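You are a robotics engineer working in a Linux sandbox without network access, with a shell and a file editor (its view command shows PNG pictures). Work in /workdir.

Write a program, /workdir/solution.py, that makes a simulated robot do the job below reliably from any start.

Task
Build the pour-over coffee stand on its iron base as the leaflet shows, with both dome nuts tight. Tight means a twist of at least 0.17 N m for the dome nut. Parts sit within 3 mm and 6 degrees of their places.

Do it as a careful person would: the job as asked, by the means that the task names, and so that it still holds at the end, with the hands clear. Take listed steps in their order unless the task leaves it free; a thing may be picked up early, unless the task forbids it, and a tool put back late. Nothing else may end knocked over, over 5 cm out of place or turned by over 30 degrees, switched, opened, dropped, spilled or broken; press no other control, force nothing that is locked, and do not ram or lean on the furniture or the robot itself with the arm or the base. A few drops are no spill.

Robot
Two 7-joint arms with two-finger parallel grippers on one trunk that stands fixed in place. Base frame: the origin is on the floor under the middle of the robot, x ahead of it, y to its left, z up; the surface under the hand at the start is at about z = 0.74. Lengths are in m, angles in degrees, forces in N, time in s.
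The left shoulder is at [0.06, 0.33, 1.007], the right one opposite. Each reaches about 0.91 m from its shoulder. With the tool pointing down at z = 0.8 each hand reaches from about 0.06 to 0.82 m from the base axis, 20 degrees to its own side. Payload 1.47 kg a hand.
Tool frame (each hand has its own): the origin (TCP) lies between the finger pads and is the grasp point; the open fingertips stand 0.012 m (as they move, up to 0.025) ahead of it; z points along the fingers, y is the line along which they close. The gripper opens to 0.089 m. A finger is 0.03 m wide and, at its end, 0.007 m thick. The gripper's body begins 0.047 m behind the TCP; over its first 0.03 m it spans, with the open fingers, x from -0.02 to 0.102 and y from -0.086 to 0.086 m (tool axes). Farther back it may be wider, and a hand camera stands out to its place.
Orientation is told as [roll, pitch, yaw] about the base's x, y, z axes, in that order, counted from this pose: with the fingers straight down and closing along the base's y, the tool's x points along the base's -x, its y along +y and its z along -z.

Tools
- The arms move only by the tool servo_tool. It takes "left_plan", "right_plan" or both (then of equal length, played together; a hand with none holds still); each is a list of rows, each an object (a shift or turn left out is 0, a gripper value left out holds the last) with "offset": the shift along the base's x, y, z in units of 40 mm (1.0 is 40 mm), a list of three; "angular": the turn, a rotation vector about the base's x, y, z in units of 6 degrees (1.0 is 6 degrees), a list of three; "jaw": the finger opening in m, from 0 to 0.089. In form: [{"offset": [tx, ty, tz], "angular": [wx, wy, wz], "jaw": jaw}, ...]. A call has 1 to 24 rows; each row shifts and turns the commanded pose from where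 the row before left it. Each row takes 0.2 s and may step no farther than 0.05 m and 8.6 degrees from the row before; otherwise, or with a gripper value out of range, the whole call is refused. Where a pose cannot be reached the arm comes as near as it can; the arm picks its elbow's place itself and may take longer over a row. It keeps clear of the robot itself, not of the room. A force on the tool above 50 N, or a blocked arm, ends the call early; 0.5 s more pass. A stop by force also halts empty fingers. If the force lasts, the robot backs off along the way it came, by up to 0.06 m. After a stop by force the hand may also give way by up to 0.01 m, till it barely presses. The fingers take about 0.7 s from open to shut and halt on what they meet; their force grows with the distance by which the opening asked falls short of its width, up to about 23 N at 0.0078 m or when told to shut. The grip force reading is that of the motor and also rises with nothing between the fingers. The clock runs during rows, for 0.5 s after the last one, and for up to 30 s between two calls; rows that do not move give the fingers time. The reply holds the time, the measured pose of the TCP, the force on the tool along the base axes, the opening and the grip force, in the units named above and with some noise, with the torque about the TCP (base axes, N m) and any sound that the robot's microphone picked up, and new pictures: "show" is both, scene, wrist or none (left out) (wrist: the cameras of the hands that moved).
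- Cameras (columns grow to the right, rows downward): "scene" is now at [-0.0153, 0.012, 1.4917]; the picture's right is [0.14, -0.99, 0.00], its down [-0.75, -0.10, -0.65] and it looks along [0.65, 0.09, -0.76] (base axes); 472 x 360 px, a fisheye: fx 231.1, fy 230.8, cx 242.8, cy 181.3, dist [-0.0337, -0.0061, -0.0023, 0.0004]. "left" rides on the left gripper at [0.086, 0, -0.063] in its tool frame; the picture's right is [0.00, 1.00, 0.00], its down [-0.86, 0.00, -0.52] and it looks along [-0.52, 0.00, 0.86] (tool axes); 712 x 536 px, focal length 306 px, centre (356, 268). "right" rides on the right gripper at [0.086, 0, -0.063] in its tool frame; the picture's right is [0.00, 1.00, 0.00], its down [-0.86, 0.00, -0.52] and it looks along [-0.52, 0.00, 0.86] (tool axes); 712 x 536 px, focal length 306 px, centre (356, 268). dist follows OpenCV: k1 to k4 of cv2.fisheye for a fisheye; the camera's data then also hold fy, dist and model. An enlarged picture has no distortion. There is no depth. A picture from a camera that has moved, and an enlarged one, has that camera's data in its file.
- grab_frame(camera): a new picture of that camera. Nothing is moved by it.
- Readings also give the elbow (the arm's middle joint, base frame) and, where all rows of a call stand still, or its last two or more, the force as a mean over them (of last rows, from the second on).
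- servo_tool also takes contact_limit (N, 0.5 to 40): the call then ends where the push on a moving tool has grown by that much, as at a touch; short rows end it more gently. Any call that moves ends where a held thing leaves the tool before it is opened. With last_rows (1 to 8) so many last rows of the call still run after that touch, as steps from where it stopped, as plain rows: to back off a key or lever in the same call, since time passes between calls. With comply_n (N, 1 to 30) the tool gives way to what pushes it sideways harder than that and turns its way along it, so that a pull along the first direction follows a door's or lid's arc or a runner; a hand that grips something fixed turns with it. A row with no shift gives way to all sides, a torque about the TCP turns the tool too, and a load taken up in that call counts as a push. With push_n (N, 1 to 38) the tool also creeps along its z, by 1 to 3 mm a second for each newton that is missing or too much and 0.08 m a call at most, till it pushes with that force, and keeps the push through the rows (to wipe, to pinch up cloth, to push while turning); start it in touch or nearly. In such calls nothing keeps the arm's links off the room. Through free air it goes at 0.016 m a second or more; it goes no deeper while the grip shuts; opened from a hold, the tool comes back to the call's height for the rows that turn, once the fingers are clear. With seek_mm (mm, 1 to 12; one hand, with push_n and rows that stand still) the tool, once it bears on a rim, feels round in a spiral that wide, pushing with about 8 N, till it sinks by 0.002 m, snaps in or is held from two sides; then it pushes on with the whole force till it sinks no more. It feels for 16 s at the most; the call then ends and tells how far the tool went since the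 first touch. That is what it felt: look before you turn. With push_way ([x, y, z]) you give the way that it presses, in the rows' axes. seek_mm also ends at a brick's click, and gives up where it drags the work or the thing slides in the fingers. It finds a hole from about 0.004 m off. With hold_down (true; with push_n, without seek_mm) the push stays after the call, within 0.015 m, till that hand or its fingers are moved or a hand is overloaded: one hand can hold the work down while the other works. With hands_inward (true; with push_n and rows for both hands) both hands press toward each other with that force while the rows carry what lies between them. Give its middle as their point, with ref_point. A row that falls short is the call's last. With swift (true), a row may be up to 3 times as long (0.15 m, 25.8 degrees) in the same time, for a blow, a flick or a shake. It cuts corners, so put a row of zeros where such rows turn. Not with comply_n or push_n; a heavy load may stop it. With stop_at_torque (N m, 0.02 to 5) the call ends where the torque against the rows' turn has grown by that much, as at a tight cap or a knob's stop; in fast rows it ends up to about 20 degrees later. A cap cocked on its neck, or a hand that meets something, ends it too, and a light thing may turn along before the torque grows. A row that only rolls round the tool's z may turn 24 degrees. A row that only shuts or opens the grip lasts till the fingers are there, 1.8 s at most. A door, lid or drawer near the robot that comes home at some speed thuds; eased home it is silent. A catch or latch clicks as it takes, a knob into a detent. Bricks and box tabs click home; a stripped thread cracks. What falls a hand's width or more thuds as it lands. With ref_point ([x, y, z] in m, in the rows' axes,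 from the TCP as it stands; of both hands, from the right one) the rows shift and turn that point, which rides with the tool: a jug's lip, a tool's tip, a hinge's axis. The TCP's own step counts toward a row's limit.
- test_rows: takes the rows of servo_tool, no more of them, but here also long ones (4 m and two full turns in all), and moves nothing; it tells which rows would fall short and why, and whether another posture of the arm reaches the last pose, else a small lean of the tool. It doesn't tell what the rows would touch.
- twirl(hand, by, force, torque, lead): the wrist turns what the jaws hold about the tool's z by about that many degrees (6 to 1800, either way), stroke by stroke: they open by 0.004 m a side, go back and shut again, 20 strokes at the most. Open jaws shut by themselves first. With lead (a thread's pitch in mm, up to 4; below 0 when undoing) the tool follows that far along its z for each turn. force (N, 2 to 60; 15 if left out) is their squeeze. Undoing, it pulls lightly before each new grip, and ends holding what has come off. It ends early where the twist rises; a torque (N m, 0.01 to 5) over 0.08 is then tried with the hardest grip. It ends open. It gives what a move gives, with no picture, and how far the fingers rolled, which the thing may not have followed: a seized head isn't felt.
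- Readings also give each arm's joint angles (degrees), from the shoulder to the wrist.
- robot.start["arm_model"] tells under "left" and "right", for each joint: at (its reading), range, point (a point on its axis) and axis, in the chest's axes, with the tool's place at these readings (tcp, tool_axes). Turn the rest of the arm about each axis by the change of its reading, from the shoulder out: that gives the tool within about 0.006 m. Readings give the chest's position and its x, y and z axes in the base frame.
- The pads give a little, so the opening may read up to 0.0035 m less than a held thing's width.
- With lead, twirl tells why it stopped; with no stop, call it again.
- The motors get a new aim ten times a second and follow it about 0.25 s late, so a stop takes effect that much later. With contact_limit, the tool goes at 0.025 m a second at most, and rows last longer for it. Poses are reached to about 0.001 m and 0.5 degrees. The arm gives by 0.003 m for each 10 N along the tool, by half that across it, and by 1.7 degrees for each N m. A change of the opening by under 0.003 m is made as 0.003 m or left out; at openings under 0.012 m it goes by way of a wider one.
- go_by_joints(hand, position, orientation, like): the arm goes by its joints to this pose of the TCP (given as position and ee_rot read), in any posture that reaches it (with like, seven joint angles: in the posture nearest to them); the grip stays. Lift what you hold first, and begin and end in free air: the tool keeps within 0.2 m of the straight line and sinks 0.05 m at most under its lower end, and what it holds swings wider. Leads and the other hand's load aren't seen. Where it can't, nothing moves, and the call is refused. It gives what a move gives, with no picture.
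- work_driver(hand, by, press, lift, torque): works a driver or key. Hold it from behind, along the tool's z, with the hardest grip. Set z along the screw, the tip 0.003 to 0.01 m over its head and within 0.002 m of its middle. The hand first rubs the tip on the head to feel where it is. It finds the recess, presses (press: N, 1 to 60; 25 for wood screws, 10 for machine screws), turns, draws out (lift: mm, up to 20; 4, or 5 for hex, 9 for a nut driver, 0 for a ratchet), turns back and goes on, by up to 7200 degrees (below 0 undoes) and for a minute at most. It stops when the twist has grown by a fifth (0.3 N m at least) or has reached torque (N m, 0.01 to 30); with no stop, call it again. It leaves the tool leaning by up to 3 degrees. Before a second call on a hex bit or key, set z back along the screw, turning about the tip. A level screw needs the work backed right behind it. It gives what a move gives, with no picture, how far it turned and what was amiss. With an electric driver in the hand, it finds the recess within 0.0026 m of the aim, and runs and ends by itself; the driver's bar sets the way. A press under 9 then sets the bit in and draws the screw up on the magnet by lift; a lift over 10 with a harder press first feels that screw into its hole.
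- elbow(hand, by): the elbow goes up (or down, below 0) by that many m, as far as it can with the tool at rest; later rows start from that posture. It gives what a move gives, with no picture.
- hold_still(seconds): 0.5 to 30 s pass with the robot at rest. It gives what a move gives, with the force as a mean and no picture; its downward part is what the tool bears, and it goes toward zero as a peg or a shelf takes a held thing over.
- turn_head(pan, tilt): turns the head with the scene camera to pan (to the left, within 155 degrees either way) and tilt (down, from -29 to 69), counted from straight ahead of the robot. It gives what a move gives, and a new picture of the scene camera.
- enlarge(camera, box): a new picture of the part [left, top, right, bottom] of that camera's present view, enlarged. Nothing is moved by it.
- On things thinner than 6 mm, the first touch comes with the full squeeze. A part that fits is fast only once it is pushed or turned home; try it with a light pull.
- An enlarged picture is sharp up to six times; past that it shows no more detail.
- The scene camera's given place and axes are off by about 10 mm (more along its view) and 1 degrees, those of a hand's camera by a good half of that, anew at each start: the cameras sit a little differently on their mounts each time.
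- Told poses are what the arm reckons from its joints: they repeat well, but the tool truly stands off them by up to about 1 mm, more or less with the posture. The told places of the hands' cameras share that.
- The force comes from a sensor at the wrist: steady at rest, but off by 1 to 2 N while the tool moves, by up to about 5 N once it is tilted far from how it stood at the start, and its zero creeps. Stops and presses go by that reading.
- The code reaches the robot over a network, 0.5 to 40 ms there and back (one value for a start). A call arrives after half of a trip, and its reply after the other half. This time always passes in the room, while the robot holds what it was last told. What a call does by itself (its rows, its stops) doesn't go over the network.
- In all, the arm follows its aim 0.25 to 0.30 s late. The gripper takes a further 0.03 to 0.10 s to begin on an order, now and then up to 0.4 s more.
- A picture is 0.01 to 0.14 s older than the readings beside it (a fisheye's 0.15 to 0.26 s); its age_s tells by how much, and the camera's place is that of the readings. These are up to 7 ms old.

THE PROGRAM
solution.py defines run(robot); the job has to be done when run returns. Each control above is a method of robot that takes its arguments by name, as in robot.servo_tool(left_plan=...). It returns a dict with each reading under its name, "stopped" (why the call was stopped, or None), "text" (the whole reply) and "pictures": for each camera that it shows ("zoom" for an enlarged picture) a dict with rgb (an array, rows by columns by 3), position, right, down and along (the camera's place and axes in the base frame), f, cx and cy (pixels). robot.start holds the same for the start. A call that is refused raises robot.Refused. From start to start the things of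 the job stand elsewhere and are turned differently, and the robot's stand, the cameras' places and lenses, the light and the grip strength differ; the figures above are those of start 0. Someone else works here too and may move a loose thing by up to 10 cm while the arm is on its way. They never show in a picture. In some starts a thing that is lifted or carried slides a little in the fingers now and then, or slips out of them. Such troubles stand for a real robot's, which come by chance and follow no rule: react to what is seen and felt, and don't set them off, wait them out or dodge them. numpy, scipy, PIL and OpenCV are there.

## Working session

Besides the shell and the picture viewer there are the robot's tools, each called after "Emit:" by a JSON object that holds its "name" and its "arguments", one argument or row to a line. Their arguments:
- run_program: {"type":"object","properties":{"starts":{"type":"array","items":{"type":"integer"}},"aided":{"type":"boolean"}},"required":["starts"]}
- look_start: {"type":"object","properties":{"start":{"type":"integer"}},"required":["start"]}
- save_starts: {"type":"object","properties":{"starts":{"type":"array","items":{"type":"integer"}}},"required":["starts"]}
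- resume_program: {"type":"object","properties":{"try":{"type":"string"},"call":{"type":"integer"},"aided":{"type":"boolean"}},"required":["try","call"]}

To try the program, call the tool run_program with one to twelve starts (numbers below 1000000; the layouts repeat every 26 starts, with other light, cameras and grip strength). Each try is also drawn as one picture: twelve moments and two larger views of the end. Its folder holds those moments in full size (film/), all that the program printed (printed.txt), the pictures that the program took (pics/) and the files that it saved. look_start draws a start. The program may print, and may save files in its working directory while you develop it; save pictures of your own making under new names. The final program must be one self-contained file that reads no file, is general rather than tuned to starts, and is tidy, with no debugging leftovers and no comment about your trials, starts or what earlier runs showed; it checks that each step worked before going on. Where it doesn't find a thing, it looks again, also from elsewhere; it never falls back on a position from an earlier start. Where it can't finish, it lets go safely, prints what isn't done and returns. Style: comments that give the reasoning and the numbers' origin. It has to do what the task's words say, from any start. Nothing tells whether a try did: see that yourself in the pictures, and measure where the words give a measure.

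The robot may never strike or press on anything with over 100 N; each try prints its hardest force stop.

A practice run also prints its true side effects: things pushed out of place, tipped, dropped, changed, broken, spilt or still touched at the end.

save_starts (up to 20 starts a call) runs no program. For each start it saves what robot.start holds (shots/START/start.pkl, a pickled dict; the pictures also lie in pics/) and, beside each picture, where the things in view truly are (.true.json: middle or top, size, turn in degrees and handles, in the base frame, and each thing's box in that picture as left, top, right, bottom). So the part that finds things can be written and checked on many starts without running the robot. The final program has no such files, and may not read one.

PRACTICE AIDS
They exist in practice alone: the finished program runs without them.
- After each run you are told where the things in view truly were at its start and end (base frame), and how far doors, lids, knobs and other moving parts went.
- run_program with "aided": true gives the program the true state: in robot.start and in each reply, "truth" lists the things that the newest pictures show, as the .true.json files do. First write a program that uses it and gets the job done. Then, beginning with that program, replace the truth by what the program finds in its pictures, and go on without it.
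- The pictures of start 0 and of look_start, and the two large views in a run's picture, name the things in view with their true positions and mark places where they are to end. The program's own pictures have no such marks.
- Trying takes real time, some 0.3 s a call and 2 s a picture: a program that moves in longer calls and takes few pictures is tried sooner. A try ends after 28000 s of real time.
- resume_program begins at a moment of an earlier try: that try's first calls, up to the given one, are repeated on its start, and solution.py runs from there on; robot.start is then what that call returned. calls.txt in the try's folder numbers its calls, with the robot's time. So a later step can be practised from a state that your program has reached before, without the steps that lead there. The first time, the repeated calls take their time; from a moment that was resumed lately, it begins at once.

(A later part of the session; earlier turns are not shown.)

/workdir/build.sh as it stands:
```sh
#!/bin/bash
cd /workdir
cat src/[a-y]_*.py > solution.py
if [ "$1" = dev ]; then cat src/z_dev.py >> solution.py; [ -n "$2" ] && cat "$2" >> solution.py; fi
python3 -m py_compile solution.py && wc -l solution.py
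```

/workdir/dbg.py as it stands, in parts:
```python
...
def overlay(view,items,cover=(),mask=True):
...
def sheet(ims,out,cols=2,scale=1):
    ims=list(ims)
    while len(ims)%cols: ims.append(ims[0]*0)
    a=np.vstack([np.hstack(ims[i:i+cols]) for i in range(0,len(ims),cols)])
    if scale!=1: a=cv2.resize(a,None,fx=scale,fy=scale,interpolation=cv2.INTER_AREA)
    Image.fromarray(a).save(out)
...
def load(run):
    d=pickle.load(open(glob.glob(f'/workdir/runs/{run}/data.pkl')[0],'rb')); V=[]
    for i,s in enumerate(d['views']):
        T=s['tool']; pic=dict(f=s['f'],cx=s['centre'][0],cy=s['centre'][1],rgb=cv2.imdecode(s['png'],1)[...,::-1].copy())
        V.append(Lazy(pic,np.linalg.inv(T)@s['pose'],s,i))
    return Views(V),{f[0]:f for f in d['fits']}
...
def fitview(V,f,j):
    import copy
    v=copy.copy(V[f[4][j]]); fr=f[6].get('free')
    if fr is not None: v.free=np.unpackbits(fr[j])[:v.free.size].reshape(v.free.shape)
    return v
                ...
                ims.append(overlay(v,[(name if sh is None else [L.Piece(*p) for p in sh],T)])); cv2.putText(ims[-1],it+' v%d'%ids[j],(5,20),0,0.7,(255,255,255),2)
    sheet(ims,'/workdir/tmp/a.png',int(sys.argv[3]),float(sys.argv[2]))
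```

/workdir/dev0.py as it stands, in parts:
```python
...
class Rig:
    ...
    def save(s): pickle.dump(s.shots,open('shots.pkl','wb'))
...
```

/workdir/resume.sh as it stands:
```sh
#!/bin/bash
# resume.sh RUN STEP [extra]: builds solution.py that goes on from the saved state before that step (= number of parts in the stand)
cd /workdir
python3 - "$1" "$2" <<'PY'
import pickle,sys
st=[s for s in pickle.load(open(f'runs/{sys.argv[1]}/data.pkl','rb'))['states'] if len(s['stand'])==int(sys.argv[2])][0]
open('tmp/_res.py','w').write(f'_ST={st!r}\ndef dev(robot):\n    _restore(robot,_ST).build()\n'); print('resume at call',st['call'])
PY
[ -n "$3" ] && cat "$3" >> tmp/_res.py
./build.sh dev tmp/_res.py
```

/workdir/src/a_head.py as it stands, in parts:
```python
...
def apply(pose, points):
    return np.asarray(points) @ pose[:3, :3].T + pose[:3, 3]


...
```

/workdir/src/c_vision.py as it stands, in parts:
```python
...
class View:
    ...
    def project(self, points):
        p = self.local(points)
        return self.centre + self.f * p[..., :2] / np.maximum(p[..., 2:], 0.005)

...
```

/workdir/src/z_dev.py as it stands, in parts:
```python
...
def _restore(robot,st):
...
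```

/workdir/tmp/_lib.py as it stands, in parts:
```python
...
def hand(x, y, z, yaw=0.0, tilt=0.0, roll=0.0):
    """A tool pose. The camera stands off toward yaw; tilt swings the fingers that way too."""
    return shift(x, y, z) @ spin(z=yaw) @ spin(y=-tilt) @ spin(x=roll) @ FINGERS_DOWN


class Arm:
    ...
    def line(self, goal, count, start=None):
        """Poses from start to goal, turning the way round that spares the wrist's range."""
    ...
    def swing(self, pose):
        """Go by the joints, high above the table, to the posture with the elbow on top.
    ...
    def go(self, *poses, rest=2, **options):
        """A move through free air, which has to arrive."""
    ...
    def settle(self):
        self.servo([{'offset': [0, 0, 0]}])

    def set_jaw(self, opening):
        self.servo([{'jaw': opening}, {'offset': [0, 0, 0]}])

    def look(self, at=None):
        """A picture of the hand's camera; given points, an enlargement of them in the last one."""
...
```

Emit:
{"name": "run_program", "arguments": {
  "starts": [0,1,2,5],
  "aided": true
}}

```text
start 0: the program ran to its end; ended at 486 s after 360 calls; force stops 0; side effects: po bridge is still touched; picture: runs/012_start0/film.png
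truly, at the start (base frame, m): iron stand base middle [0.67, 0.043, 0.759], turned -90.0 degrees; walnut post middle [0.772, 0.073, 0.814], turned -86.0 degrees; walnut post middle [0.776, 0.013, 0.814], turned -86.0 degrees; glass beaker middle [0.444, 0.188, 0.786], turned -141.0 degrees; brass bridge middle [0.554, 0.095, 0.758], turned -89.0 degrees; teal dripper middle [0.614, -0.131, 0.773], turned 18.0 degrees; mesh filter middle [0.739, -0.156, 0.772], turned -85.0 degrees; dome nut middle [0.717, 0.225, 0.75], turned 173.0 degrees; dome nut middle [0.694, 0.175, 0.75], turned -122.0 degrees; crank grip middle [0.565, -0.288, 0.758], turned -90.0 degrees; bridge rest middle [0.554, 0.095, 0.747], turned -89.0 degrees; crank nut middle [0.645, -0.278, 0.749], turned -90.0 degrees; red tape gun middle [0.569, 0.454, 0.769], turned 10.0 degrees; mill crank middle [0.565, -0.391, 0.751], turned -90.0 degrees; crank spacer middle [0.645, -0.335, 0.744], turned -90.0 degrees; spoked bearing ring middle [0.725, -0.298, 0.75], turned -90.0 degrees
truly, at the end (base frame, m): iron stand base middle [0.67, 0.043, 0.759], turned -90.0 degrees; walnut post middle [0.669, 0.119, 0.82], turned -90.0 degrees; walnut post middle [0.67, -0.033, 0.82], turned -91.0 degrees; glass beaker middle [0.67, 0.044, 0.8], turned 174.0 degrees; brass bridge middle [0.67, 0.043, 0.87], turned -90.0 degrees; teal dripper middle [0.614, -0.131, 0.773], turned 18.0 degrees; mesh filter middle [0.739, -0.156, 0.772], turned -85.0 degrees; dome nut middle [0.694, 0.175, 0.75], turned -122.0 degrees; post holder middle [0.774, 0.043, 0.756], turned -86.0 degrees; bridge rest middle [0.554, 0.095, 0.747], turned -89.0 degrees; leaflet middle [0.924, 0.035, 0.873], turned -90.0 degrees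; red tape gun middle [0.569, 0.454, 0.769], turned 10.0 degrees; mill crank middle [0.565, -0.391, 0.751], turned -90.0 degrees; crank grip middle [0.565, -0.288, 0.758], turned -90.0 degrees; grind setting ring middle [0.645, -0.4, 0.75], turned -90.0 degrees; ring burr middle [0.56, -0.628, 0.75], turned -90.0 degrees
truly, parts that move: brown carton right bottom flap turns from 90 (shut) to 0 (open) degrees: -0 at the start, -0 to -0 on the way, -0 at the end; brown carton back bottom flap turns from 90 (shut) to 0 (open) degrees: 0 at the start, 0 to 0 on the way, 0 at the end; brown carton back wall turns from 90 (shut) to 0 (open) degrees: 178 at the start, 178 to 178 on the way, 178 at the end; brown carton back top flap turns from 90 (shut) to 0 (open) degrees: 0 at the start, 0 to 0 on the way, 0 at the end
Fitting the nut: the fingers met something on their way to the nut.
Fitting the nut: the fingers met something on their way to the nut.
Fitting the nut: the fingers met something on their way to the nut.
Fitting the nut: the fingers met something on their way to the nut.
Fitting the nut: the fingers met something on their way to the nut.
Fitting the nut: the fingers met something on their way to the nut.
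CRASH                                   ~~~^^^^^^^^^^^
  File "solution.py", line 1271, in fit_part
    raise Trouble(f'the {seat.kind} could not be fitted')
<run_path>.Trouble: the nut could not be fitted

start 1: the program ran to its end; ended at 448 s after 308 calls; force stops 0; side effects: none; picture: runs/012_start1/film.png
truly, at the start (base frame, m): iron stand base middle [0.655, 0.019, 0.759], turned -92.0 degrees; walnut post middle [0.763, 0.113, 0.814], turned -83.0 degrees; walnut post middle [0.771, 0.053, 0.814], turned -83.0 degrees; glass beaker middle [0.381, 0.058, 0.786], turned 95.0 degrees; brass bridge middle [0.5, 0.012, 0.758], turned -94.0 degrees; teal dripper middle [0.518, -0.166, 0.773], turned 23.0 degrees; mesh filter middle [0.699, -0.179, 0.772], turned -160.0 degrees; dome nut middle [0.613, 0.211, 0.75], turned 82.0 degrees; dome nut middle [0.494, 0.133, 0.75], turned -4.0 degrees; crank grip middle [0.565, -0.288, 0.758], turned -90.0 degrees; bridge rest middle [0.5, 0.012, 0.747], turned -94.0 degrees; crank nut middle [0.645, -0.278, 0.749], turned -90.0 degrees; mill crank middle [0.565, -0.391, 0.751], turned -90.0 degrees; crank spacer middle [0.645, -0.335, 0.744], turned -90.0 degrees; grind setting ring middle [0.645, -0.4, 0.75], turned -90.0 degrees; spoked bearing ring middle [0.725, -0.298, 0.75], turned -90.0 degrees
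truly, at the end (base frame, m): iron stand base middle [0.655, 0.02, 0.759], turned -93.0 degrees; walnut post middle [0.652, -0.056, 0.82], turned -4.0 degrees; walnut post middle [0.659, 0.095, 0.82], turned -94.0 degrees; glass beaker middle [0.656, 0.02, 0.8], turned 80.0 degrees; brass bridge middle [0.656, 0.02, 0.87], turned -93.0 degrees; teal dripper middle [0.657, 0.02, 0.895], turned 50.0 degrees; mesh filter middle [0.657, 0.02, 0.91], turned -179.0 degrees; dome nut middle [0.659, 0.095, 0.89], turned -55.0 degrees; dome nut middle [0.652, -0.056, 0.89], turned 162.0 degrees; red tape gun middle [0.569, 0.454, 0.769], turned 10.0 degrees; mill crank middle [0.565, -0.391, 0.751], turned -90.0 degrees; crank grip middle [0.565, -0.288, 0.758], turned -90.0 degrees; grind setting ring middle [0.645, -0.4, 0.75], turned -90.0 degrees; crank spacer middle [0.645, -0.335, 0.744], turned -90.0 degrees; crank nut middle [0.645, -0.278, 0.749], turned -90.0 degrees; ring burr middle [0.56, -0.628, 0.75], turned -90.0 degrees
truly, parts that move: brown carton right bottom flap turns from 90 (shut) to 0 (open) degrees: -0 at the start, -0 to -0 on the way, -0 at the end; brown carton back bottom flap turns from 90 (shut) to 0 (open) degrees: 0 at the start, 0 to 0 on the way, 0 at the end; brown carton back wall turns from 90 (shut) to 0 (open) degrees: 178 at the start, 178 to 178 on the way, 178 at the end; brown carton back top flap turns from 90 (shut) to 0 (open) degrees: 0 at the start, 0 to 0 on the way, 0 at the end

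start 2: the program ran to its end; ended at 448 s after 337 calls; force stops 0; side effects: none; picture: runs/012_start2/film.png
truly, at the start (base frame, m): iron stand base middle [0.67, 0.042, 0.759], turned -88.0 degrees; walnut post middle [0.773, 0.021, 0.814], turned -95.0 degrees; walnut post middle [0.768, -0.039, 0.814], turned -95.0 degrees; glass beaker middle [0.402, 0.164, 0.786], turned -125.0 degrees; brass bridge middle [0.505, 0.039, 0.758], turned -92.0 degrees; teal dripper middle [0.508, -0.164, 0.773], turned 64.0 degrees; mesh filter middle [0.692, -0.145, 0.772], turned -97.0 degrees; dome nut middle [0.565, 0.223, 0.75], turned 71.0 degrees; dome nut middle [0.676, 0.2, 0.75], turned -177.0 degrees; crank grip middle [0.565, -0.288, 0.758], turned -90.0 degrees; bridge rest middle [0.505, 0.039, 0.747], turned -92.0 degrees; crank nut middle [0.645, -0.278, 0.749], turned -90.0 degrees; mill crank middle [0.565, -0.391, 0.751], turned -90.0 degrees; crank spacer middle [0.645, -0.335, 0.744], turned -90.0 degrees; spoked bearing ring middle [0.725, -0.298, 0.75], turned -90.0 degrees; grind setting ring middle [0.645, -0.4, 0.75], turned -90.0 degrees
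truly, at the end (base frame, m): iron stand base middle [0.67, 0.042, 0.759], turned -88.0 degrees; walnut post middle [0.672, -0.034, 0.82], turned -88.0 degrees; walnut post middle [0.668, 0.118, 0.82], turned -178.0 degrees; glass beaker middle [0.67, 0.041, 0.8], turned -156.0 degrees; teal dripper middle [0.508, -0.164, 0.773], turned 64.0 degrees; mesh filter middle [0.692, -0.145, 0.772], turned -97.0 degrees; dome nut middle [0.385, 0.258, 0.75], turned 49.0 degrees; dome nut middle [0.676, 0.2, 0.75], turned -177.0 degrees; red tape gun middle [0.569, 0.454, 0.769], turned 10.0 degrees; bridge rest middle [0.506, 0.039, 0.747], turned -92.0 degrees; brown carton back bottom flap middle [0.436, 0.67, 0.751], turned to 0.0 degrees (shut 90.0, open 0.0); brown carton back wall middle [0.525, 0.67, 0.751], turned to 178.0 degrees (shut 90.0, open 0.0); brown carton back top flap middle [0.614, 0.67, 0.751], turned to 0.0 degrees (shut 90.0, open 0.0)
truly, parts that move: brown carton right bottom flap turns from 90 (shut) to 0 (open) degrees: -0 at the start, -0 to -0 on the way, -0 at the end; brown carton right wall turns from 90 (shut) to 0 (open) degrees: 2 at the start, 2 to 2 on the way, 2 at the end; brown carton back bottom flap turns from 90 (shut) to 0 (open) degrees: 0 at the start, 0 to 0 on the way, 0 at the end; brown carton back wall turns from 90 (shut) to 0 (open) degrees: 178 at the start, 178 to 178 on the way, 178 at the end; brown carton back top flap turns from 90 (shut) to 0 (open) degrees: 0 at the start, 0 to 0 on the way, 0 at the end
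Fitting the bridge: a part slipped out of the left hand.
Fitting the nut: the nut is not where it was.
Fitting the nut: the right arm ended 4 mm from its aim (None).
Fitting the nut: the right arm ended 5 mm from its aim (None).
Fitting the nut: the right arm ended 5 mm from its aim (None).
Fitting the nut: the right arm ended 4 mm from its aim (None).
Fitting the nut: the right arm ended 4 mm from its aim (None).
CRASH                                   ~~~^^^^^^^^^^^
  File "solution.py", line 1271, in fit_part
    raise Trouble(f'the {seat.kind} could not be fitted')
<run_path>.Trouble: the nut could not be fitted

start 5: the program ran to its end; ended at 423 s after 293 calls; force stops 0; side effects: none; picture: runs/012_start5/film.png
truly, at the start (base frame, m): iron stand base middle [0.664, -0.065, 0.759], turned -87.0 degrees; walnut post middle [0.766, 0.08, 0.814], turned -92.0 degrees; walnut post middle [0.764, 0.02, 0.814], turned -92.0 degrees; glass beaker middle [0.597, 0.092, 0.786], turned -122.0 degrees; brass bridge middle [0.546, -0.056, 0.758], turned -85.0 degrees; teal dripper middle [0.452, -0.23, 0.773], turned -58.0 degrees; mesh filter middle [0.619, -0.272, 0.772], turned 93.0 degrees; dome nut middle [0.411, 0.019, 0.75], turned 74.0 degrees; dome nut middle [0.503, 0.128, 0.75], turned -67.0 degrees; bridge rest middle [0.546, -0.056, 0.747], turned -85.0 degrees; crank grip middle [0.565, -0.388, 0.758], turned -90.0 degrees; crank nut middle [0.645, -0.378, 0.749], turned -90.0 degrees; crank spacer middle [0.645, -0.435, 0.744], turned -90.0 degrees; mill crank middle [0.565, -0.491, 0.751], turned -90.0 degrees; spoked bearing ring middle [0.725, -0.398, 0.75], turned -90.0 degrees
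truly, at the end (base frame, m): iron stand base middle [0.664, -0.065, 0.759], turned -87.0 degrees; walnut post middle [0.66, 0.011, 0.82], turned -89.0 degrees; walnut post middle [0.668, -0.141, 0.82], turned -89.0 degrees; glass beaker middle [0.664, -0.065, 0.8], turned -72.0 degrees; brass bridge middle [0.664, -0.065, 0.87], turned -87.0 degrees; teal dripper middle [0.664, -0.065, 0.895], turned -11.0 degrees; mesh filter middle [0.665, -0.064, 0.91], turned 95.0 degrees; dome nut middle [0.668, -0.141, 0.89], turned -112.0 degrees; dome nut middle [0.66, 0.011, 0.89], turned 148.0 degrees; crank grip middle [0.565, -0.388, 0.758], turned -90.0 degrees; red tape gun middle [0.569, 0.354, 0.769], turned 10.0 degrees; brown carton back bottom flap middle [0.436, 0.57, 0.751], turned to 0.0 degrees (shut 90.0, open 0.0); mill crank middle [0.565, -0.491, 0.751], turned -90.0 degrees; brown carton back wall middle [0.525, 0.57, 0.751], turned to 178.0 degrees (shut 90.0, open 0.0); crank nut middle [0.645, -0.378, 0.749], turned -90.0 degrees; crank spacer middle [0.645, -0.435, 0.744], turned -90.0 degrees
truly, parts that move: brown carton right bottom flap turns from 90 (shut) to 0 (open) degrees: -0 at the start, -0 to -0 on the way, -0 at the end; brown carton back bottom flap turns from 90 (shut) to 0 (open) degrees: 0 at the start, 0 to 0 on the way, 0 at the end; brown carton right wall turns from 90 (shut) to 0 (open) degrees: 2 at the start, 2 to 2 on the way, 2 at the end; brown carton back wall turns from 90 (shut) to 0 (open) degrees: 178 at the start, 178 to 178 on the way, 178 at the end; brown carton back top flap turns from 90 (shut) to 0 (open) degrees: 0 at the start, 0 to 0 on the way, 0 at the end; brown carton front bottom flap turns from 90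 (shut) to 0 (open) degrees: 0 at the start, 0 to 0 on the way, 0 at the end
```

```bash
cd /workdir; for s in 0 1 2 5; do echo == $s; grep -h "^PLAN\|TROUBLE\|^FOUND\|  left\|  dip\|GRIP\|SITS\|^real\|^STEP" runs/012_start$s/log.txt | cut -c1-150 | awk '/^STEP/{next} {printf "%s%s", (/^PLAN|^TROUBLE|^real|^FOUND/?"\n":" |"), $0}' | sed -E 's/ +/ /g; s/ yaw [-0-9.]+ lean/ ln/g' | head -14; echo; done
```

```text
== 0

PLAN post left 5.3 0 270 (772.5 73.0 747.7) ln 0.0 | GRIP [-3.2 0.3 2. ] [-0.1 0.5 -0. ] | dip -4.6 | left True True -2.73 [0.16 0.25] | SITS post 0.88 288 (0.4 0.1 -2.3) ln 0.8
PLAN post left 12.4 0 270 (776.6 13.1 747.7) ln 0.0 | GRIP [-3.5 0.5 2.1] [0.1 0.6 0.1] | dip -4.1 | left True True 21.56 [2.06 2.24] | GRIP [0.6 0. 0.4] [ 0. -1.6 0. ] | dip -8.6 | left True True -2.37 [0.45 0.23] | SITS post 0.92 298 (-0.0 -0.2 -2.3) ln 1.1
PLAN beaker left 10.3 345 210 (444.1 187.9 739.8) ln 0.0 | GRIP [-0.3 -0.6 0.2] [0.2 0.1 0. ] | left True True 0.92 [0.21 0.18] | SITS beaker 0.84 735 (-0.7 -0.3 1.6) ln 0.2
PLAN bridge left 11.7 180 180 (554.1 95.0 753.6) ln 0.0 | GRIP [-0.5 -0.9 0. ] [ 0.2 0.2 -0.1] | left True True 0.96 [ 0.97 -0.48] | SITS bridge 0.98 440 (0.7 0.3 0.9) ln 0.7
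PLAN relay nut left 12.3 (420.0 105.0 739.4) ln 0.0 | GRIP [-0.5 -0.2 1. ] [ 0. -1.6 -0. ]
PLAN nut right 12.1 45 90 (419.3 105.0 739.4) ln 0.0 | GRIP [0.2 0.7 0.1] [-0.1 -0.8 -0. ] | left True True 7.16 [0.04 0.25] | SITS nut 0.45 137 (-0.1 -0.4 3.5) ln 0.3
PLAN nut left 5.3 75 90 (694.4 174.4 740.1) ln 0.0
TROUBLE the fingers met something on their way to the nut
PLAN nut left 5.1 0 90 (694.6 174.3 740.1) ln 0.7
TROUBLE the fingers met something on their way to the nut
PLAN nut left 4.7 0 90 (694.3 174.5 739.9) ln 1.7
TROUBLE the fingers met something on their way to the nut
PLAN nut left 6.7 0 90 (694.5 174.4 740.2) ln 0.3

== 1

PLAN post left 11.7 270 270 (763.1 112.5 747.5) ln 0.0 | GRIP [-3.8 0.2 2.4] [0.1 0.5 0.1] | dip -4.3 | left True True 20.75 [0.86 0.47] | GRIP [0.9 0. 0.2] [ 0.1 -2. 0.1] | dip -4.3 | left True True 21.34 [3.01 3.09] | GRIP [-0. 0. 1.] [-0. -1.6 -0. ] | dip -5.0 | left True True -3.27 [-0.72 -0.35] | SITS post 0.87 305 (-0.2 -0.2 -3.3) ln 1.6
PLAN post right 12.4 0 270 (770.4 52.2 747.4) ln 0.0 | GRIP [-4.2 -0.2 2.3] [-0.1 0.8 -0. ] | dip -9.7 | left True True -2.76 [0.56 0.48] | SITS post 0.79 301 (0.1 0.0 -2.4) ln 1.1
PLAN beaker left 10.3 315 210 (381.3 57.2 738.3) ln 0.0 | GRIP [ 0. -0.3 0. ] [ 0.1 -0.1 0. ] | left True True 0.89 [0.77 0.06] | SITS beaker 0.88 738 (0.2 -0.0 1.1) ln 0.2
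PLAN bridge left 11.7 180 180 (500.2 10.3 753.5) ln 0.0 | GRIP [-0.1 -0.1 -0.2] [0. 0.2 0. ] | left True True 0.85 [0.54 0.06] | SITS bridge 0.98 445 (0.3 0.1 0.8) ln 0.8
PLAN nut right 12.3 45 90 (493.5 132.3 740.0) ln 0.0 | GRIP [-0.1 0.4 0.1] [-0.1 -0.2 0. ] | left True True 7.38 [0.56 0.82] | SITS nut 0.6 131 (-0.1 0.0 3.1) ln 0.6
PLAN nut left 12.5 345 90 (612.8 210.4 738.7) ln 0.0 | GRIP [0.4 0.7 0.2] [-0.1 -1.2 0. ] | left True True 6.94 [ 0.25 -0.04] | SITS nut 0.65 131 (-0.2 -0.2 2.2) ln 0.2
PLAN dripper left 12.8 345 105 (518.4 -167.8 739.0) ln 0.0 | GRIP [-1.3 0. -0.3] [-0.1 -0.4 0. ] | left True True -0.21 [0.25 0.47] | SITS dripper 0.85 773 (0.8 0.4 0.3) ln 0.1
PLAN filter right 12.1 105 75 (699.3 -180.5 739.7) ln 0.0 | GRIP [-0.5 -0.9 0.6] [ 0.2 -0.2 -0. ] | left True True 0.88 [0.21 0.64] | SITS filter 0.92 599 (1.1 -0.6 1.0) ln 0.2 | SITS base 0.99 142 (0.1 -0.0 -0.0) ln 0.0 | SITS post 0.89 53 (-0.1 0.0 -5.4) ln 0.6 | SITS post 0.87 54 (-0.1 0.2 -5.0) ln 0.3 | SITS beaker 0.85 131 (-0.0 0.2 2.1) ln 0.5 | SITS bridge 0.94 119 (-0.4 0.2 0.9) ln 1.2 | SITS nut 0.76 33 (0.0 0.2 3.3) ln 0.3 | SITS nut 0.71 34 (-0.1 -0.4 2.6) ln 0.4 | SITS dripper 0.82 39 (0.1 0.1 0.3) ln 0.7 | SITS filter 0.92 232 (0.9 -0.3 1.1) ln 0.4
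real 881.7272529602051
== 2

PLAN post right 5.4 0 270 (768.5 -37.3 747.7) ln 0.0 | GRIP [-3.5 -0.1 2.1] [0.2 0.5 0.1] | dip -4.8 | left True True -3.14 [-2.42 -2.47] | SITS post 0.87 297 (-0.4 0.2 -6.0) ln 2.9
PLAN post left 12.6 0 270 (773.5 20.3 747.3) ln 0.0 | GRIP [-1. -0. 0.1] [-0.1 0.4 -0. ] | dip -3.0 | left True True -1.07 [1.4 0.08] | SITS post 0.84 305 (-0.3 0.0 -6.2) ln 3.1
PLAN beaker left 10.3 330 210 (402.3 164.8 740.0) ln 0.0 | GRIP [ 0.9 -0.4 0. ] [ 0.1 -0.2 0. ] | left True True 1.47 [-0.06 -0.95] | SITS beaker 0.86 725 (0.2 -0.7 1.2) ln 0.5
PLAN bridge left 11.7 180 180 (505.7 39.4 753.8) ln 0.0
TROUBLE a part slipped out of the left hand
PLAN bridge left 11.7 0 180 (508.3 39.7 754.4) ln 1.2 | GRIP [-0.3 -0.3 0.4] [-0. -0.6 -0.3] | left True True 0.18 [ 0.18 -0.65] | SITS bridge 0.98 441 (0.8 -0.1 0.7) ln 0.5
PLAN relay nut left 13.1 (390.0 192.0 739.5) ln 0.0 | GRIP [-0.2 -0.1 0.4] [ 0. -0.2 -0. ]
PLAN nut right 12.0 60 120 (389.4 192.5 739.5) ln 0.0
TROUBLE the nut is not where it was
FOUND nut (384.3 258.8 739.3) ln 0.0 0.94 was (389.4 192.5 739.3) ln 0.0
FOUND nut (675.1 200.5 739.3) ln 0.0 0.67 was (675.5 201.4 740.1) ln 1.9
PLAN nut right 12.0 60 90 (384.3 258.8 739.3) ln 0.0
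TROUBLE the right arm ended 4 mm from its aim (None)

== 5

PLAN post left 4.7 0 270 (764.4 20.3 747.8) ln 0.0 | GRIP [-3.3 -0.7 2.3] [-0. 0.5 -0. ] | dip -4.4 | left True True -2.7 [ 0.84 -0.01] | SITS post 0.83 301 (-0.1 -0.3 -3.6) ln 1.7
PLAN post left 12.8 0 270 (766.7 80.1 747.9) ln 0.0 | GRIP [-4.3 -0.7 2.9] [0.1 0.7 0.1] | dip -5.2 | left True True 20.31 [1.94 1.14] | GRIP [ 0.8 -0.2 0.6] [ 0. -2.5 0. ] | dip -5.6 | left True True -0.54 [ 0.94 -0.4 ] | SITS post 0.83 288 (-0.2 -0.1 -6.8) ln 3.4
PLAN beaker right 10.3 15 330 (597.1 92.5 740.2) ln 0.0 | GRIP [-0.2 -1. -0.1] [0. 0.1 0. ] | left True True 1.02 [-0.3 -0.03] | SITS beaker 0.89 722 (-0.4 1.3 0.8) ln 0.1
PLAN bridge left 1.4 180 180 (546.3 -56.2 753.3) ln 0.0 | GRIP [ 0.2 -0.1 0. ] [ 0.1 -0.5 -0. ] | left True True 0.44 [-0.04 0.81] | SITS bridge 0.97 444 (-0.6 -0.2 0.4) ln 0.7
PLAN nut right 12.6 45 90 (410.8 19.4 740.2) ln 0.0 | GRIP [ 0.6 -0.6 -0.1] [ 0.1 -0.4 -0. ] | left True True 7.36 [ 0.35 -0.65] | SITS nut 0.45 126 (0.2 0.1 2.7) ln 0.2
PLAN nut left 12.0 330 60 (502.6 128.1 739.8) ln 0.0 | GRIP [ 0.2 0.3 -0.4] [-0. 0.5 0. ] | left True True 7.28 [ 0.28 -0.69] | SITS nut 0.54 127 (0.0 -0.5 2.1) ln 0.2
PLAN dripper right 12.8 15 150 (452.0 -230.4 739.3) ln 0.0 | GRIP [-0.5 0.3 0. ] [ 0.2 -0.1 0. ] | left True True 1.53 [-0.34 0.51] | SITS dripper 0.85 747 (-0.4 0.1 0.7) ln 0.1
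PLAN filter right 12.6 60 0 (618.9 -272.6 738.7) ln 0.0 | GRIP [ 2.3 -0.7 0.5] [-0.1 -1.4 -0. ] | left True True 0.4 [-0.03 1.39] | SITS filter 0.93 575 (0.5 0.7 0.9) ln 0.2 | SITS base 1.0 132 (-0.1 -0.1 -0.2) ln 0.2 | SITS post 0.84 51 (0.0 -0.2 2.8) ln 0.4 | SITS post 0.81 57 (-0.1 0.1 -5.5) ln 0.3 | SITS beaker 0.92 130 (0.2 -0.0 3.2) ln 1.7 | SITS bridge 0.93 123 (-0.1 0.1 0.3) ln 0.5 | SITS nut 0.56 32 (0.1 0.0 2.5) ln 0.2 | SITS nut 0.75 32 (0.0 -0.2 1.8) ln 0.1 | SITS dripper 1.0 34 (-0.0 -0.0 -0.3) ln 0.3 | SITS filter 0.93 217 (0.4 0.3 0.6) ln 0.3
real 837.6191010475159
```

```bash
cd /workdir && grep -B6 -m2 "TROUBLE" runs/012_start0/log.txt | cut -c1-260 | grep -v "fit#"; ls runs/012_start0/film; python3 - <<'EOF'
from PIL import Image
im=Image.open('/workdir/runs/012_start0/film.png'); print(im.size); w,h=im.size
im.crop((0,int(h*0.55),w,h)).save('/workdir/tmp/b.png')
EOF
grep -n "sits\|measure_grip post" runs/012_start5/log.txt | head -6 | cut -c1-170
```

```text
234 t345 L take<fetch  [694.4, 175.5, 799.5] F [-0.8, -0.3, 0.0] T [0.03, -0.12, 0.0] jaw 40.4/0 q [13, 46, 0, 77, 0, 56, 88]  
237 t346 L take<fetch  [694.6, 175.5, 801.2] F [-0.7, -0.3, -0.3] T [0.04, -0.11, 0.0] jaw 40.4/0 q [13, 46, 0, 77, 0, 56, 85]  
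238 t347 L feel<take {'contact_limit': 5} [694.2, 175.4, 793.0] F [-0.3, 0.1, -0.3] T [-0.03, -0.05, 0.0] jaw 40.4/0 q [13, 47, 0, 77, 0, 55, 85]  
239 t348 L feel<take {'contact_limit': 5} [695.0, 175.7, 791.6] F [-0.6, -0.3, 0.8] T [0.01, -0.09, 0.01] jaw 40.4/0 q [13, 47, 0, 77, 0, 55, 85] STOP stopped in row 3 (left hand): TOUCH 
TROUBLE the fingers met something on their way to the nut
--
257 t370 L swing<fly  [694.8, 173.0, 1020.4] F [-0.3, -0.4, 0.1] T [0.04, -0.04, 0.0] jaw 40.4/0 q [16, 41, -4, 48, 2, 89, 84]  
258 t372 L take<fetch  [694.5, 174.4, 799.8] F [-0.4, 0.1, -0.3] T [-0.03, -0.06, 0.01] jaw 40.4/0 q [17, 46, -4, 76, 3, 57, 84]  
261 t373 L take<fetch  [694.6, 175.6, 801.0] F [-0.4, -0.4, -0.6] T [0.05, -0.06, 0.0] jaw 40.4/0 q [17, 46, -4, 76, 3, 57, 84]  
262 t374 L feel<take {'contact_limit': 5} [694.2, 175.6, 792.7] F [-0.6, -0.2, -0.2] T [0.03, -0.11, 0.0] jaw 40.4/0 q [17, 47, -4, 76, 3, 56, 84]  
263 t376 L feel<take {'contact_limit': 5} [695.0, 175.2, 792.3] F [-0.5, -0.1, 0.2] T [-0.01, -0.05, -0.02] jaw 40.4/0 q [17, 47, -4, 77, 3, 55, 84] STOP stopped in row 3 (left hand): TOUCH 
TROUBLE the fingers met something on their way to the nut
00_0s.png
01_23s.png
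02_50s.png
03_82s.png
04_106s.png
05_134s.png
06_162s.png
07_201s.png
08_255s.png
09_325s.png
10_404s.png
11_486s.png
(1280, 1000)
57:  fit#13 put/measure_grip post v[18, 19] sup 0.95 n 146 moved [-0.6  0.6 -3.8] (643.9 -141.1 788.7) yaw 2.7 lean 0.6
77:  fit#16 fit_part/sits post v[20, 21] sup 0.83 n 301 moved [-0.  -0.3 -3.6] (668.4 -141.4 749.8) yaw 1.4 lean 1.7
101:  fit#26 put/measure_grip post v[26, 27] sup 0.95 n 151 moved [-0.6  0.9 -4.8] (634.8 10.9 788.4) yaw 3.0 lean 0.4
116:  fit#28 put/measure_grip post v[28, 29] sup 0.96 n 138 moved [-3.6  0.   0.2] (631.9 10.3 791.5) yaw 2.9 lean 2.8
136:  fit#31 fit_part/sits post v[30, 31] sup 0.83 n 288 moved [-0.2 -0.1 -6.8] (660.5 10.4 746.3) yaw 3.7 lean 3.4
173:  fit#43 fit_part/sits beaker v[37, 38] sup 0.89 n 722 moved [-1.4  0.3  0.8] (662.9 -64.9 754.3) yaw 62.9 lean 0.1
```

View /workdir/tmp/b.png

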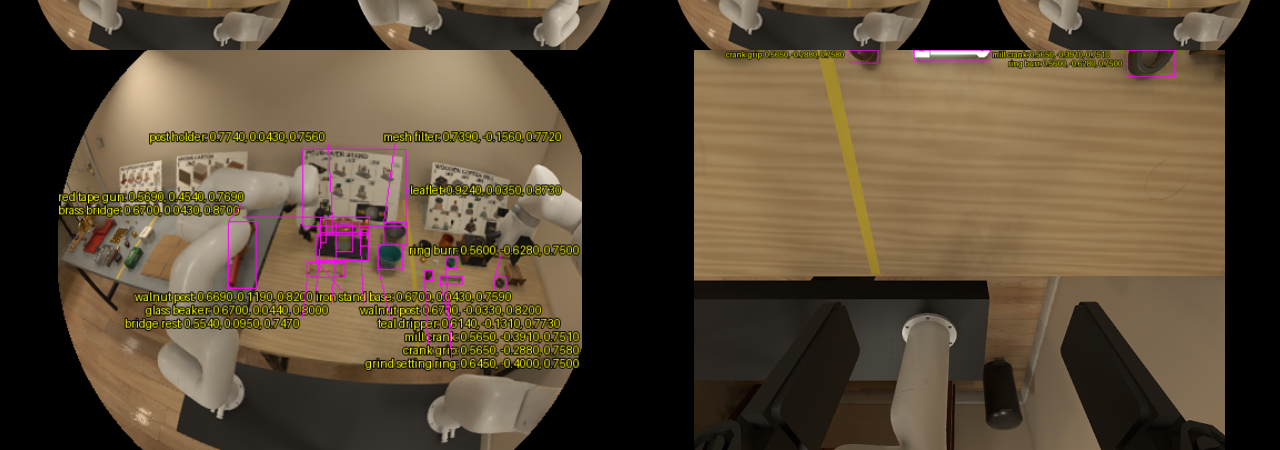

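```bash
cd /workdir && cat > tmp/exp2.py <<'EOF'
def dev(robot):
    job=_restore(robot,_ST); l,r=job.arms
    r.swing(hand(0.45,-0.20,1.05,-90,0)); r.go(hand(0.45,-0.14,1.08,-90,-59))
    for yaw,jaw in ((0,0.089),(90,0.089),(90,0.04),(170,0.04),(-90,0.016)):
        l.swing(hand(0.45,0.10,1.0,yaw)); l.set_jaw(jaw); l.look(); r.settle(); r.look()
    l.swing(hand(0.45,0.10,1.12,0)); l.set_jaw(0.04); l.look(); r.go(hand(0.45,-0.06,1.03,-90,-95)); r.look()
EOF
./resume.sh 012_start0 1 tmp/exp2.py
```

```text
resume at call 45
1381 solution.py
```

Emit:
{"name": "resume_program", "arguments": {
  "try": "012_start0",
  "call": 45,
  "aided": true
}}

```text
start 0: the program ran to its end; ended at 89 s after 32 calls; force stops 0; side effects: none; picture: runs/013_start0/film.png
truly, at the start (base frame, m): iron stand base middle [0.67, 0.043, 0.759], turned -90.0 degrees; walnut post middle [0.772, 0.073, 0.814], turned -86.0 degrees; walnut post middle [0.776, 0.013, 0.814], turned -86.0 degrees; glass beaker middle [0.444, 0.188, 0.786], turned -141.0 degrees; brass bridge middle [0.554, 0.095, 0.758], turned -89.0 degrees; teal dripper middle [0.614, -0.131, 0.773], turned 18.0 degrees; mesh filter middle [0.739, -0.156, 0.772], turned -85.0 degrees; dome nut middle [0.717, 0.225, 0.75], turned 173.0 degrees; dome nut middle [0.694, 0.175, 0.75], turned -122.0 degrees; crank grip middle [0.565, -0.288, 0.758], turned -90.0 degrees; bridge rest middle [0.554, 0.095, 0.747], turned -89.0 degrees; crank nut middle [0.645, -0.278, 0.749], turned -90.0 degrees; red tape gun middle [0.569, 0.454, 0.769], turned 10.0 degrees; mill crank middle [0.565, -0.391, 0.751], turned -90.0 degrees; crank spacer middle [0.645, -0.335, 0.744], turned -90.0 degrees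; spoked bearing ring middle [0.725, -0.298, 0.75], turned -90.0 degrees
truly, at the end (base frame, m): iron stand base middle [0.67, 0.043, 0.759], turned -90.0 degrees; walnut post middle [0.772, 0.073, 0.814], turned -86.0 degrees; walnut post middle [0.776, 0.013, 0.814], turned -86.0 degrees; glass beaker middle [0.444, 0.188, 0.786], turned -141.0 degrees; brass bridge middle [0.554, 0.095, 0.758], turned -89.0 degrees; teal dripper middle [0.614, -0.131, 0.773], turned 18.0 degrees; mesh filter middle [0.739, -0.156, 0.772], turned -85.0 degrees; bridge rest middle [0.554, 0.095, 0.747], turned -89.0 degrees; crank grip middle [0.565, -0.288, 0.758], turned -90.0 degrees; post holder middle [0.774, 0.043, 0.756], turned -86.0 degrees
truly, parts that move: brown carton right bottom flap turns from 90 (shut) to 0 (open) degrees: -0 at the start, -0 to -0 on the way, -0 at the end; brown carton right wall turns from 90 (shut) to 0 (open) degrees: 2 at the start, 2 to 2 on the way, 2 at the end; brown carton back bottom flap turns from 90 (shut) to 0 (open) degrees: 0 at the start, 0 to 0 on the way, 0 at the end; brown carton back wall turns from 90 (shut) to 0 (open) degrees: 178 at the start, 178 to 178 on the way, 178 at the end
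```

```bash
cd /workdir && cat > tmp/t5.py <<'EOF'
import dbg,numpy as np,cv2
L=dbg.L
V,F=dbg.load('013_start0'); ims=[]
for i in range(0,12,2):
    lv,rv=V[i],V[i+1]; T=lv.tool; im=rv.rgb.copy(); S=2
    im=cv2.resize(im,None,fx=S,fy=S,interpolation=cv2.INTER_CUBIC)
    if i<10:
        # grid in the plane through the tool axis, facing the camera
        ax=0 if abs(T[0,0])>0.7 else 1
        for a in range(-120,121,20):
            p=np.zeros((2,3)); p[:,ax]=a*1e-3; p[:,2]=(0.03,-0.26); uv=rv.project(L.apply(T,p))*S; cv2.line(im,*[tuple(map(int,u)) for u in uv],(255,0,0) if a==0 else (0,160,255),1); cv2.putText(im,str(a),tuple(map(int,uv[0]+(-12,14))),0,0.35,(255,255,0))
        for z in range(-260,21,20):
            p=np.zeros((2,3)); p[:,ax]=(-.12,.12); p[:,2]=z*1e-3; uv=rv.project(L.apply(T,p))*S; cv2.line(im,*[tuple(map(int,u)) for u in uv],(0,160,255),1); cv2.putText(im,str(z),tuple(map(int,uv[uv[:,0].argmin()]+(-34,4))),0,0.35,(255,255,0))
        im=im[40:840,390:1040]
    else: im=cv2.resize(rv.rgb,(650,489)); im=np.pad(im,((0,311),(0,0),(0,0)))
    ims.append(im)
dbg.sheet(ims,'tmp/a.png',3)
EOF
python3 tmp/t5.py
```

```text
(no output)
```

View /workdir/tmp/a.png

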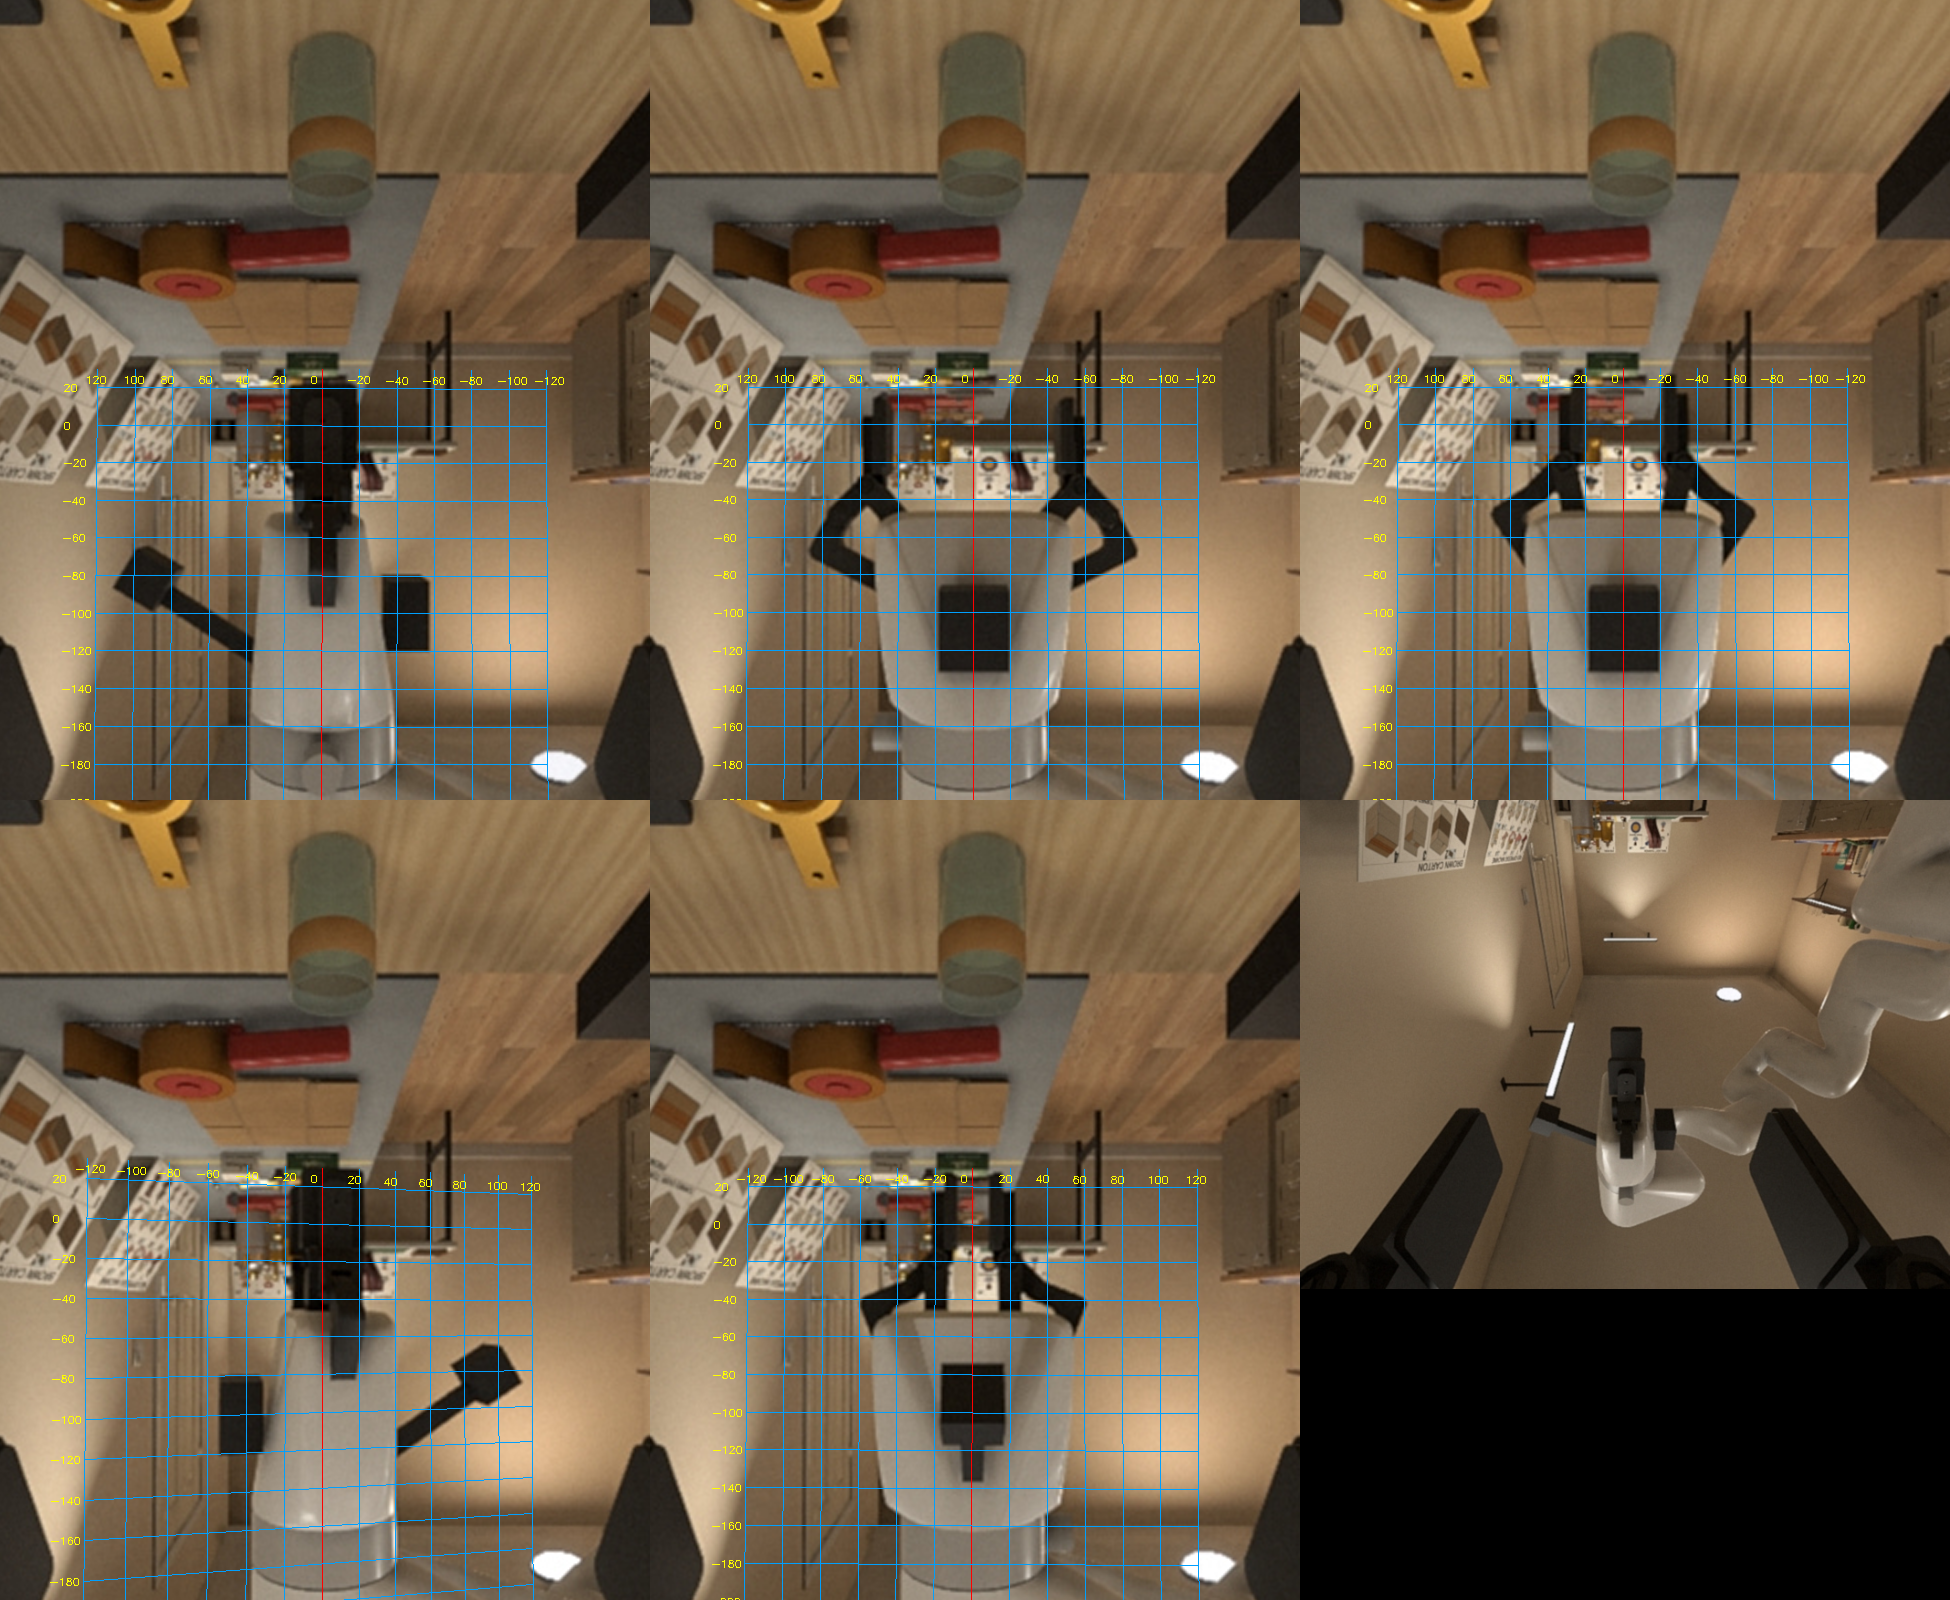

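```bash
cd /workdir && cat > tmp/t5.py <<'EOF'
import dbg,numpy as np,cv2
L=dbg.L
V,F=dbg.load('012_start5'); ims=[]
f=F[16]; v=dbg.fitview(V,f,1); ims.append(dbg.overlay(v,[('post',f[3])],mask=False))
f=F[31]; v=dbg.fitview(V,f,1); ims.append(dbg.overlay(v,[('post',f[3])],mask=False))
f=F[13]; v=dbg.fitview(V,f,0)
for T in (f[3],f[7]):
    x=dbg.overlay(v,[('post',T)],mask=False); ims.append(cv2.resize(x[290:470,240:480],(712,536),interpolation=cv2.INTER_CUBIC))
dbg.sheet(ims,'tmp/a.png',2)
EOF
python3 tmp/t5.py
```

```text
(no output)
```

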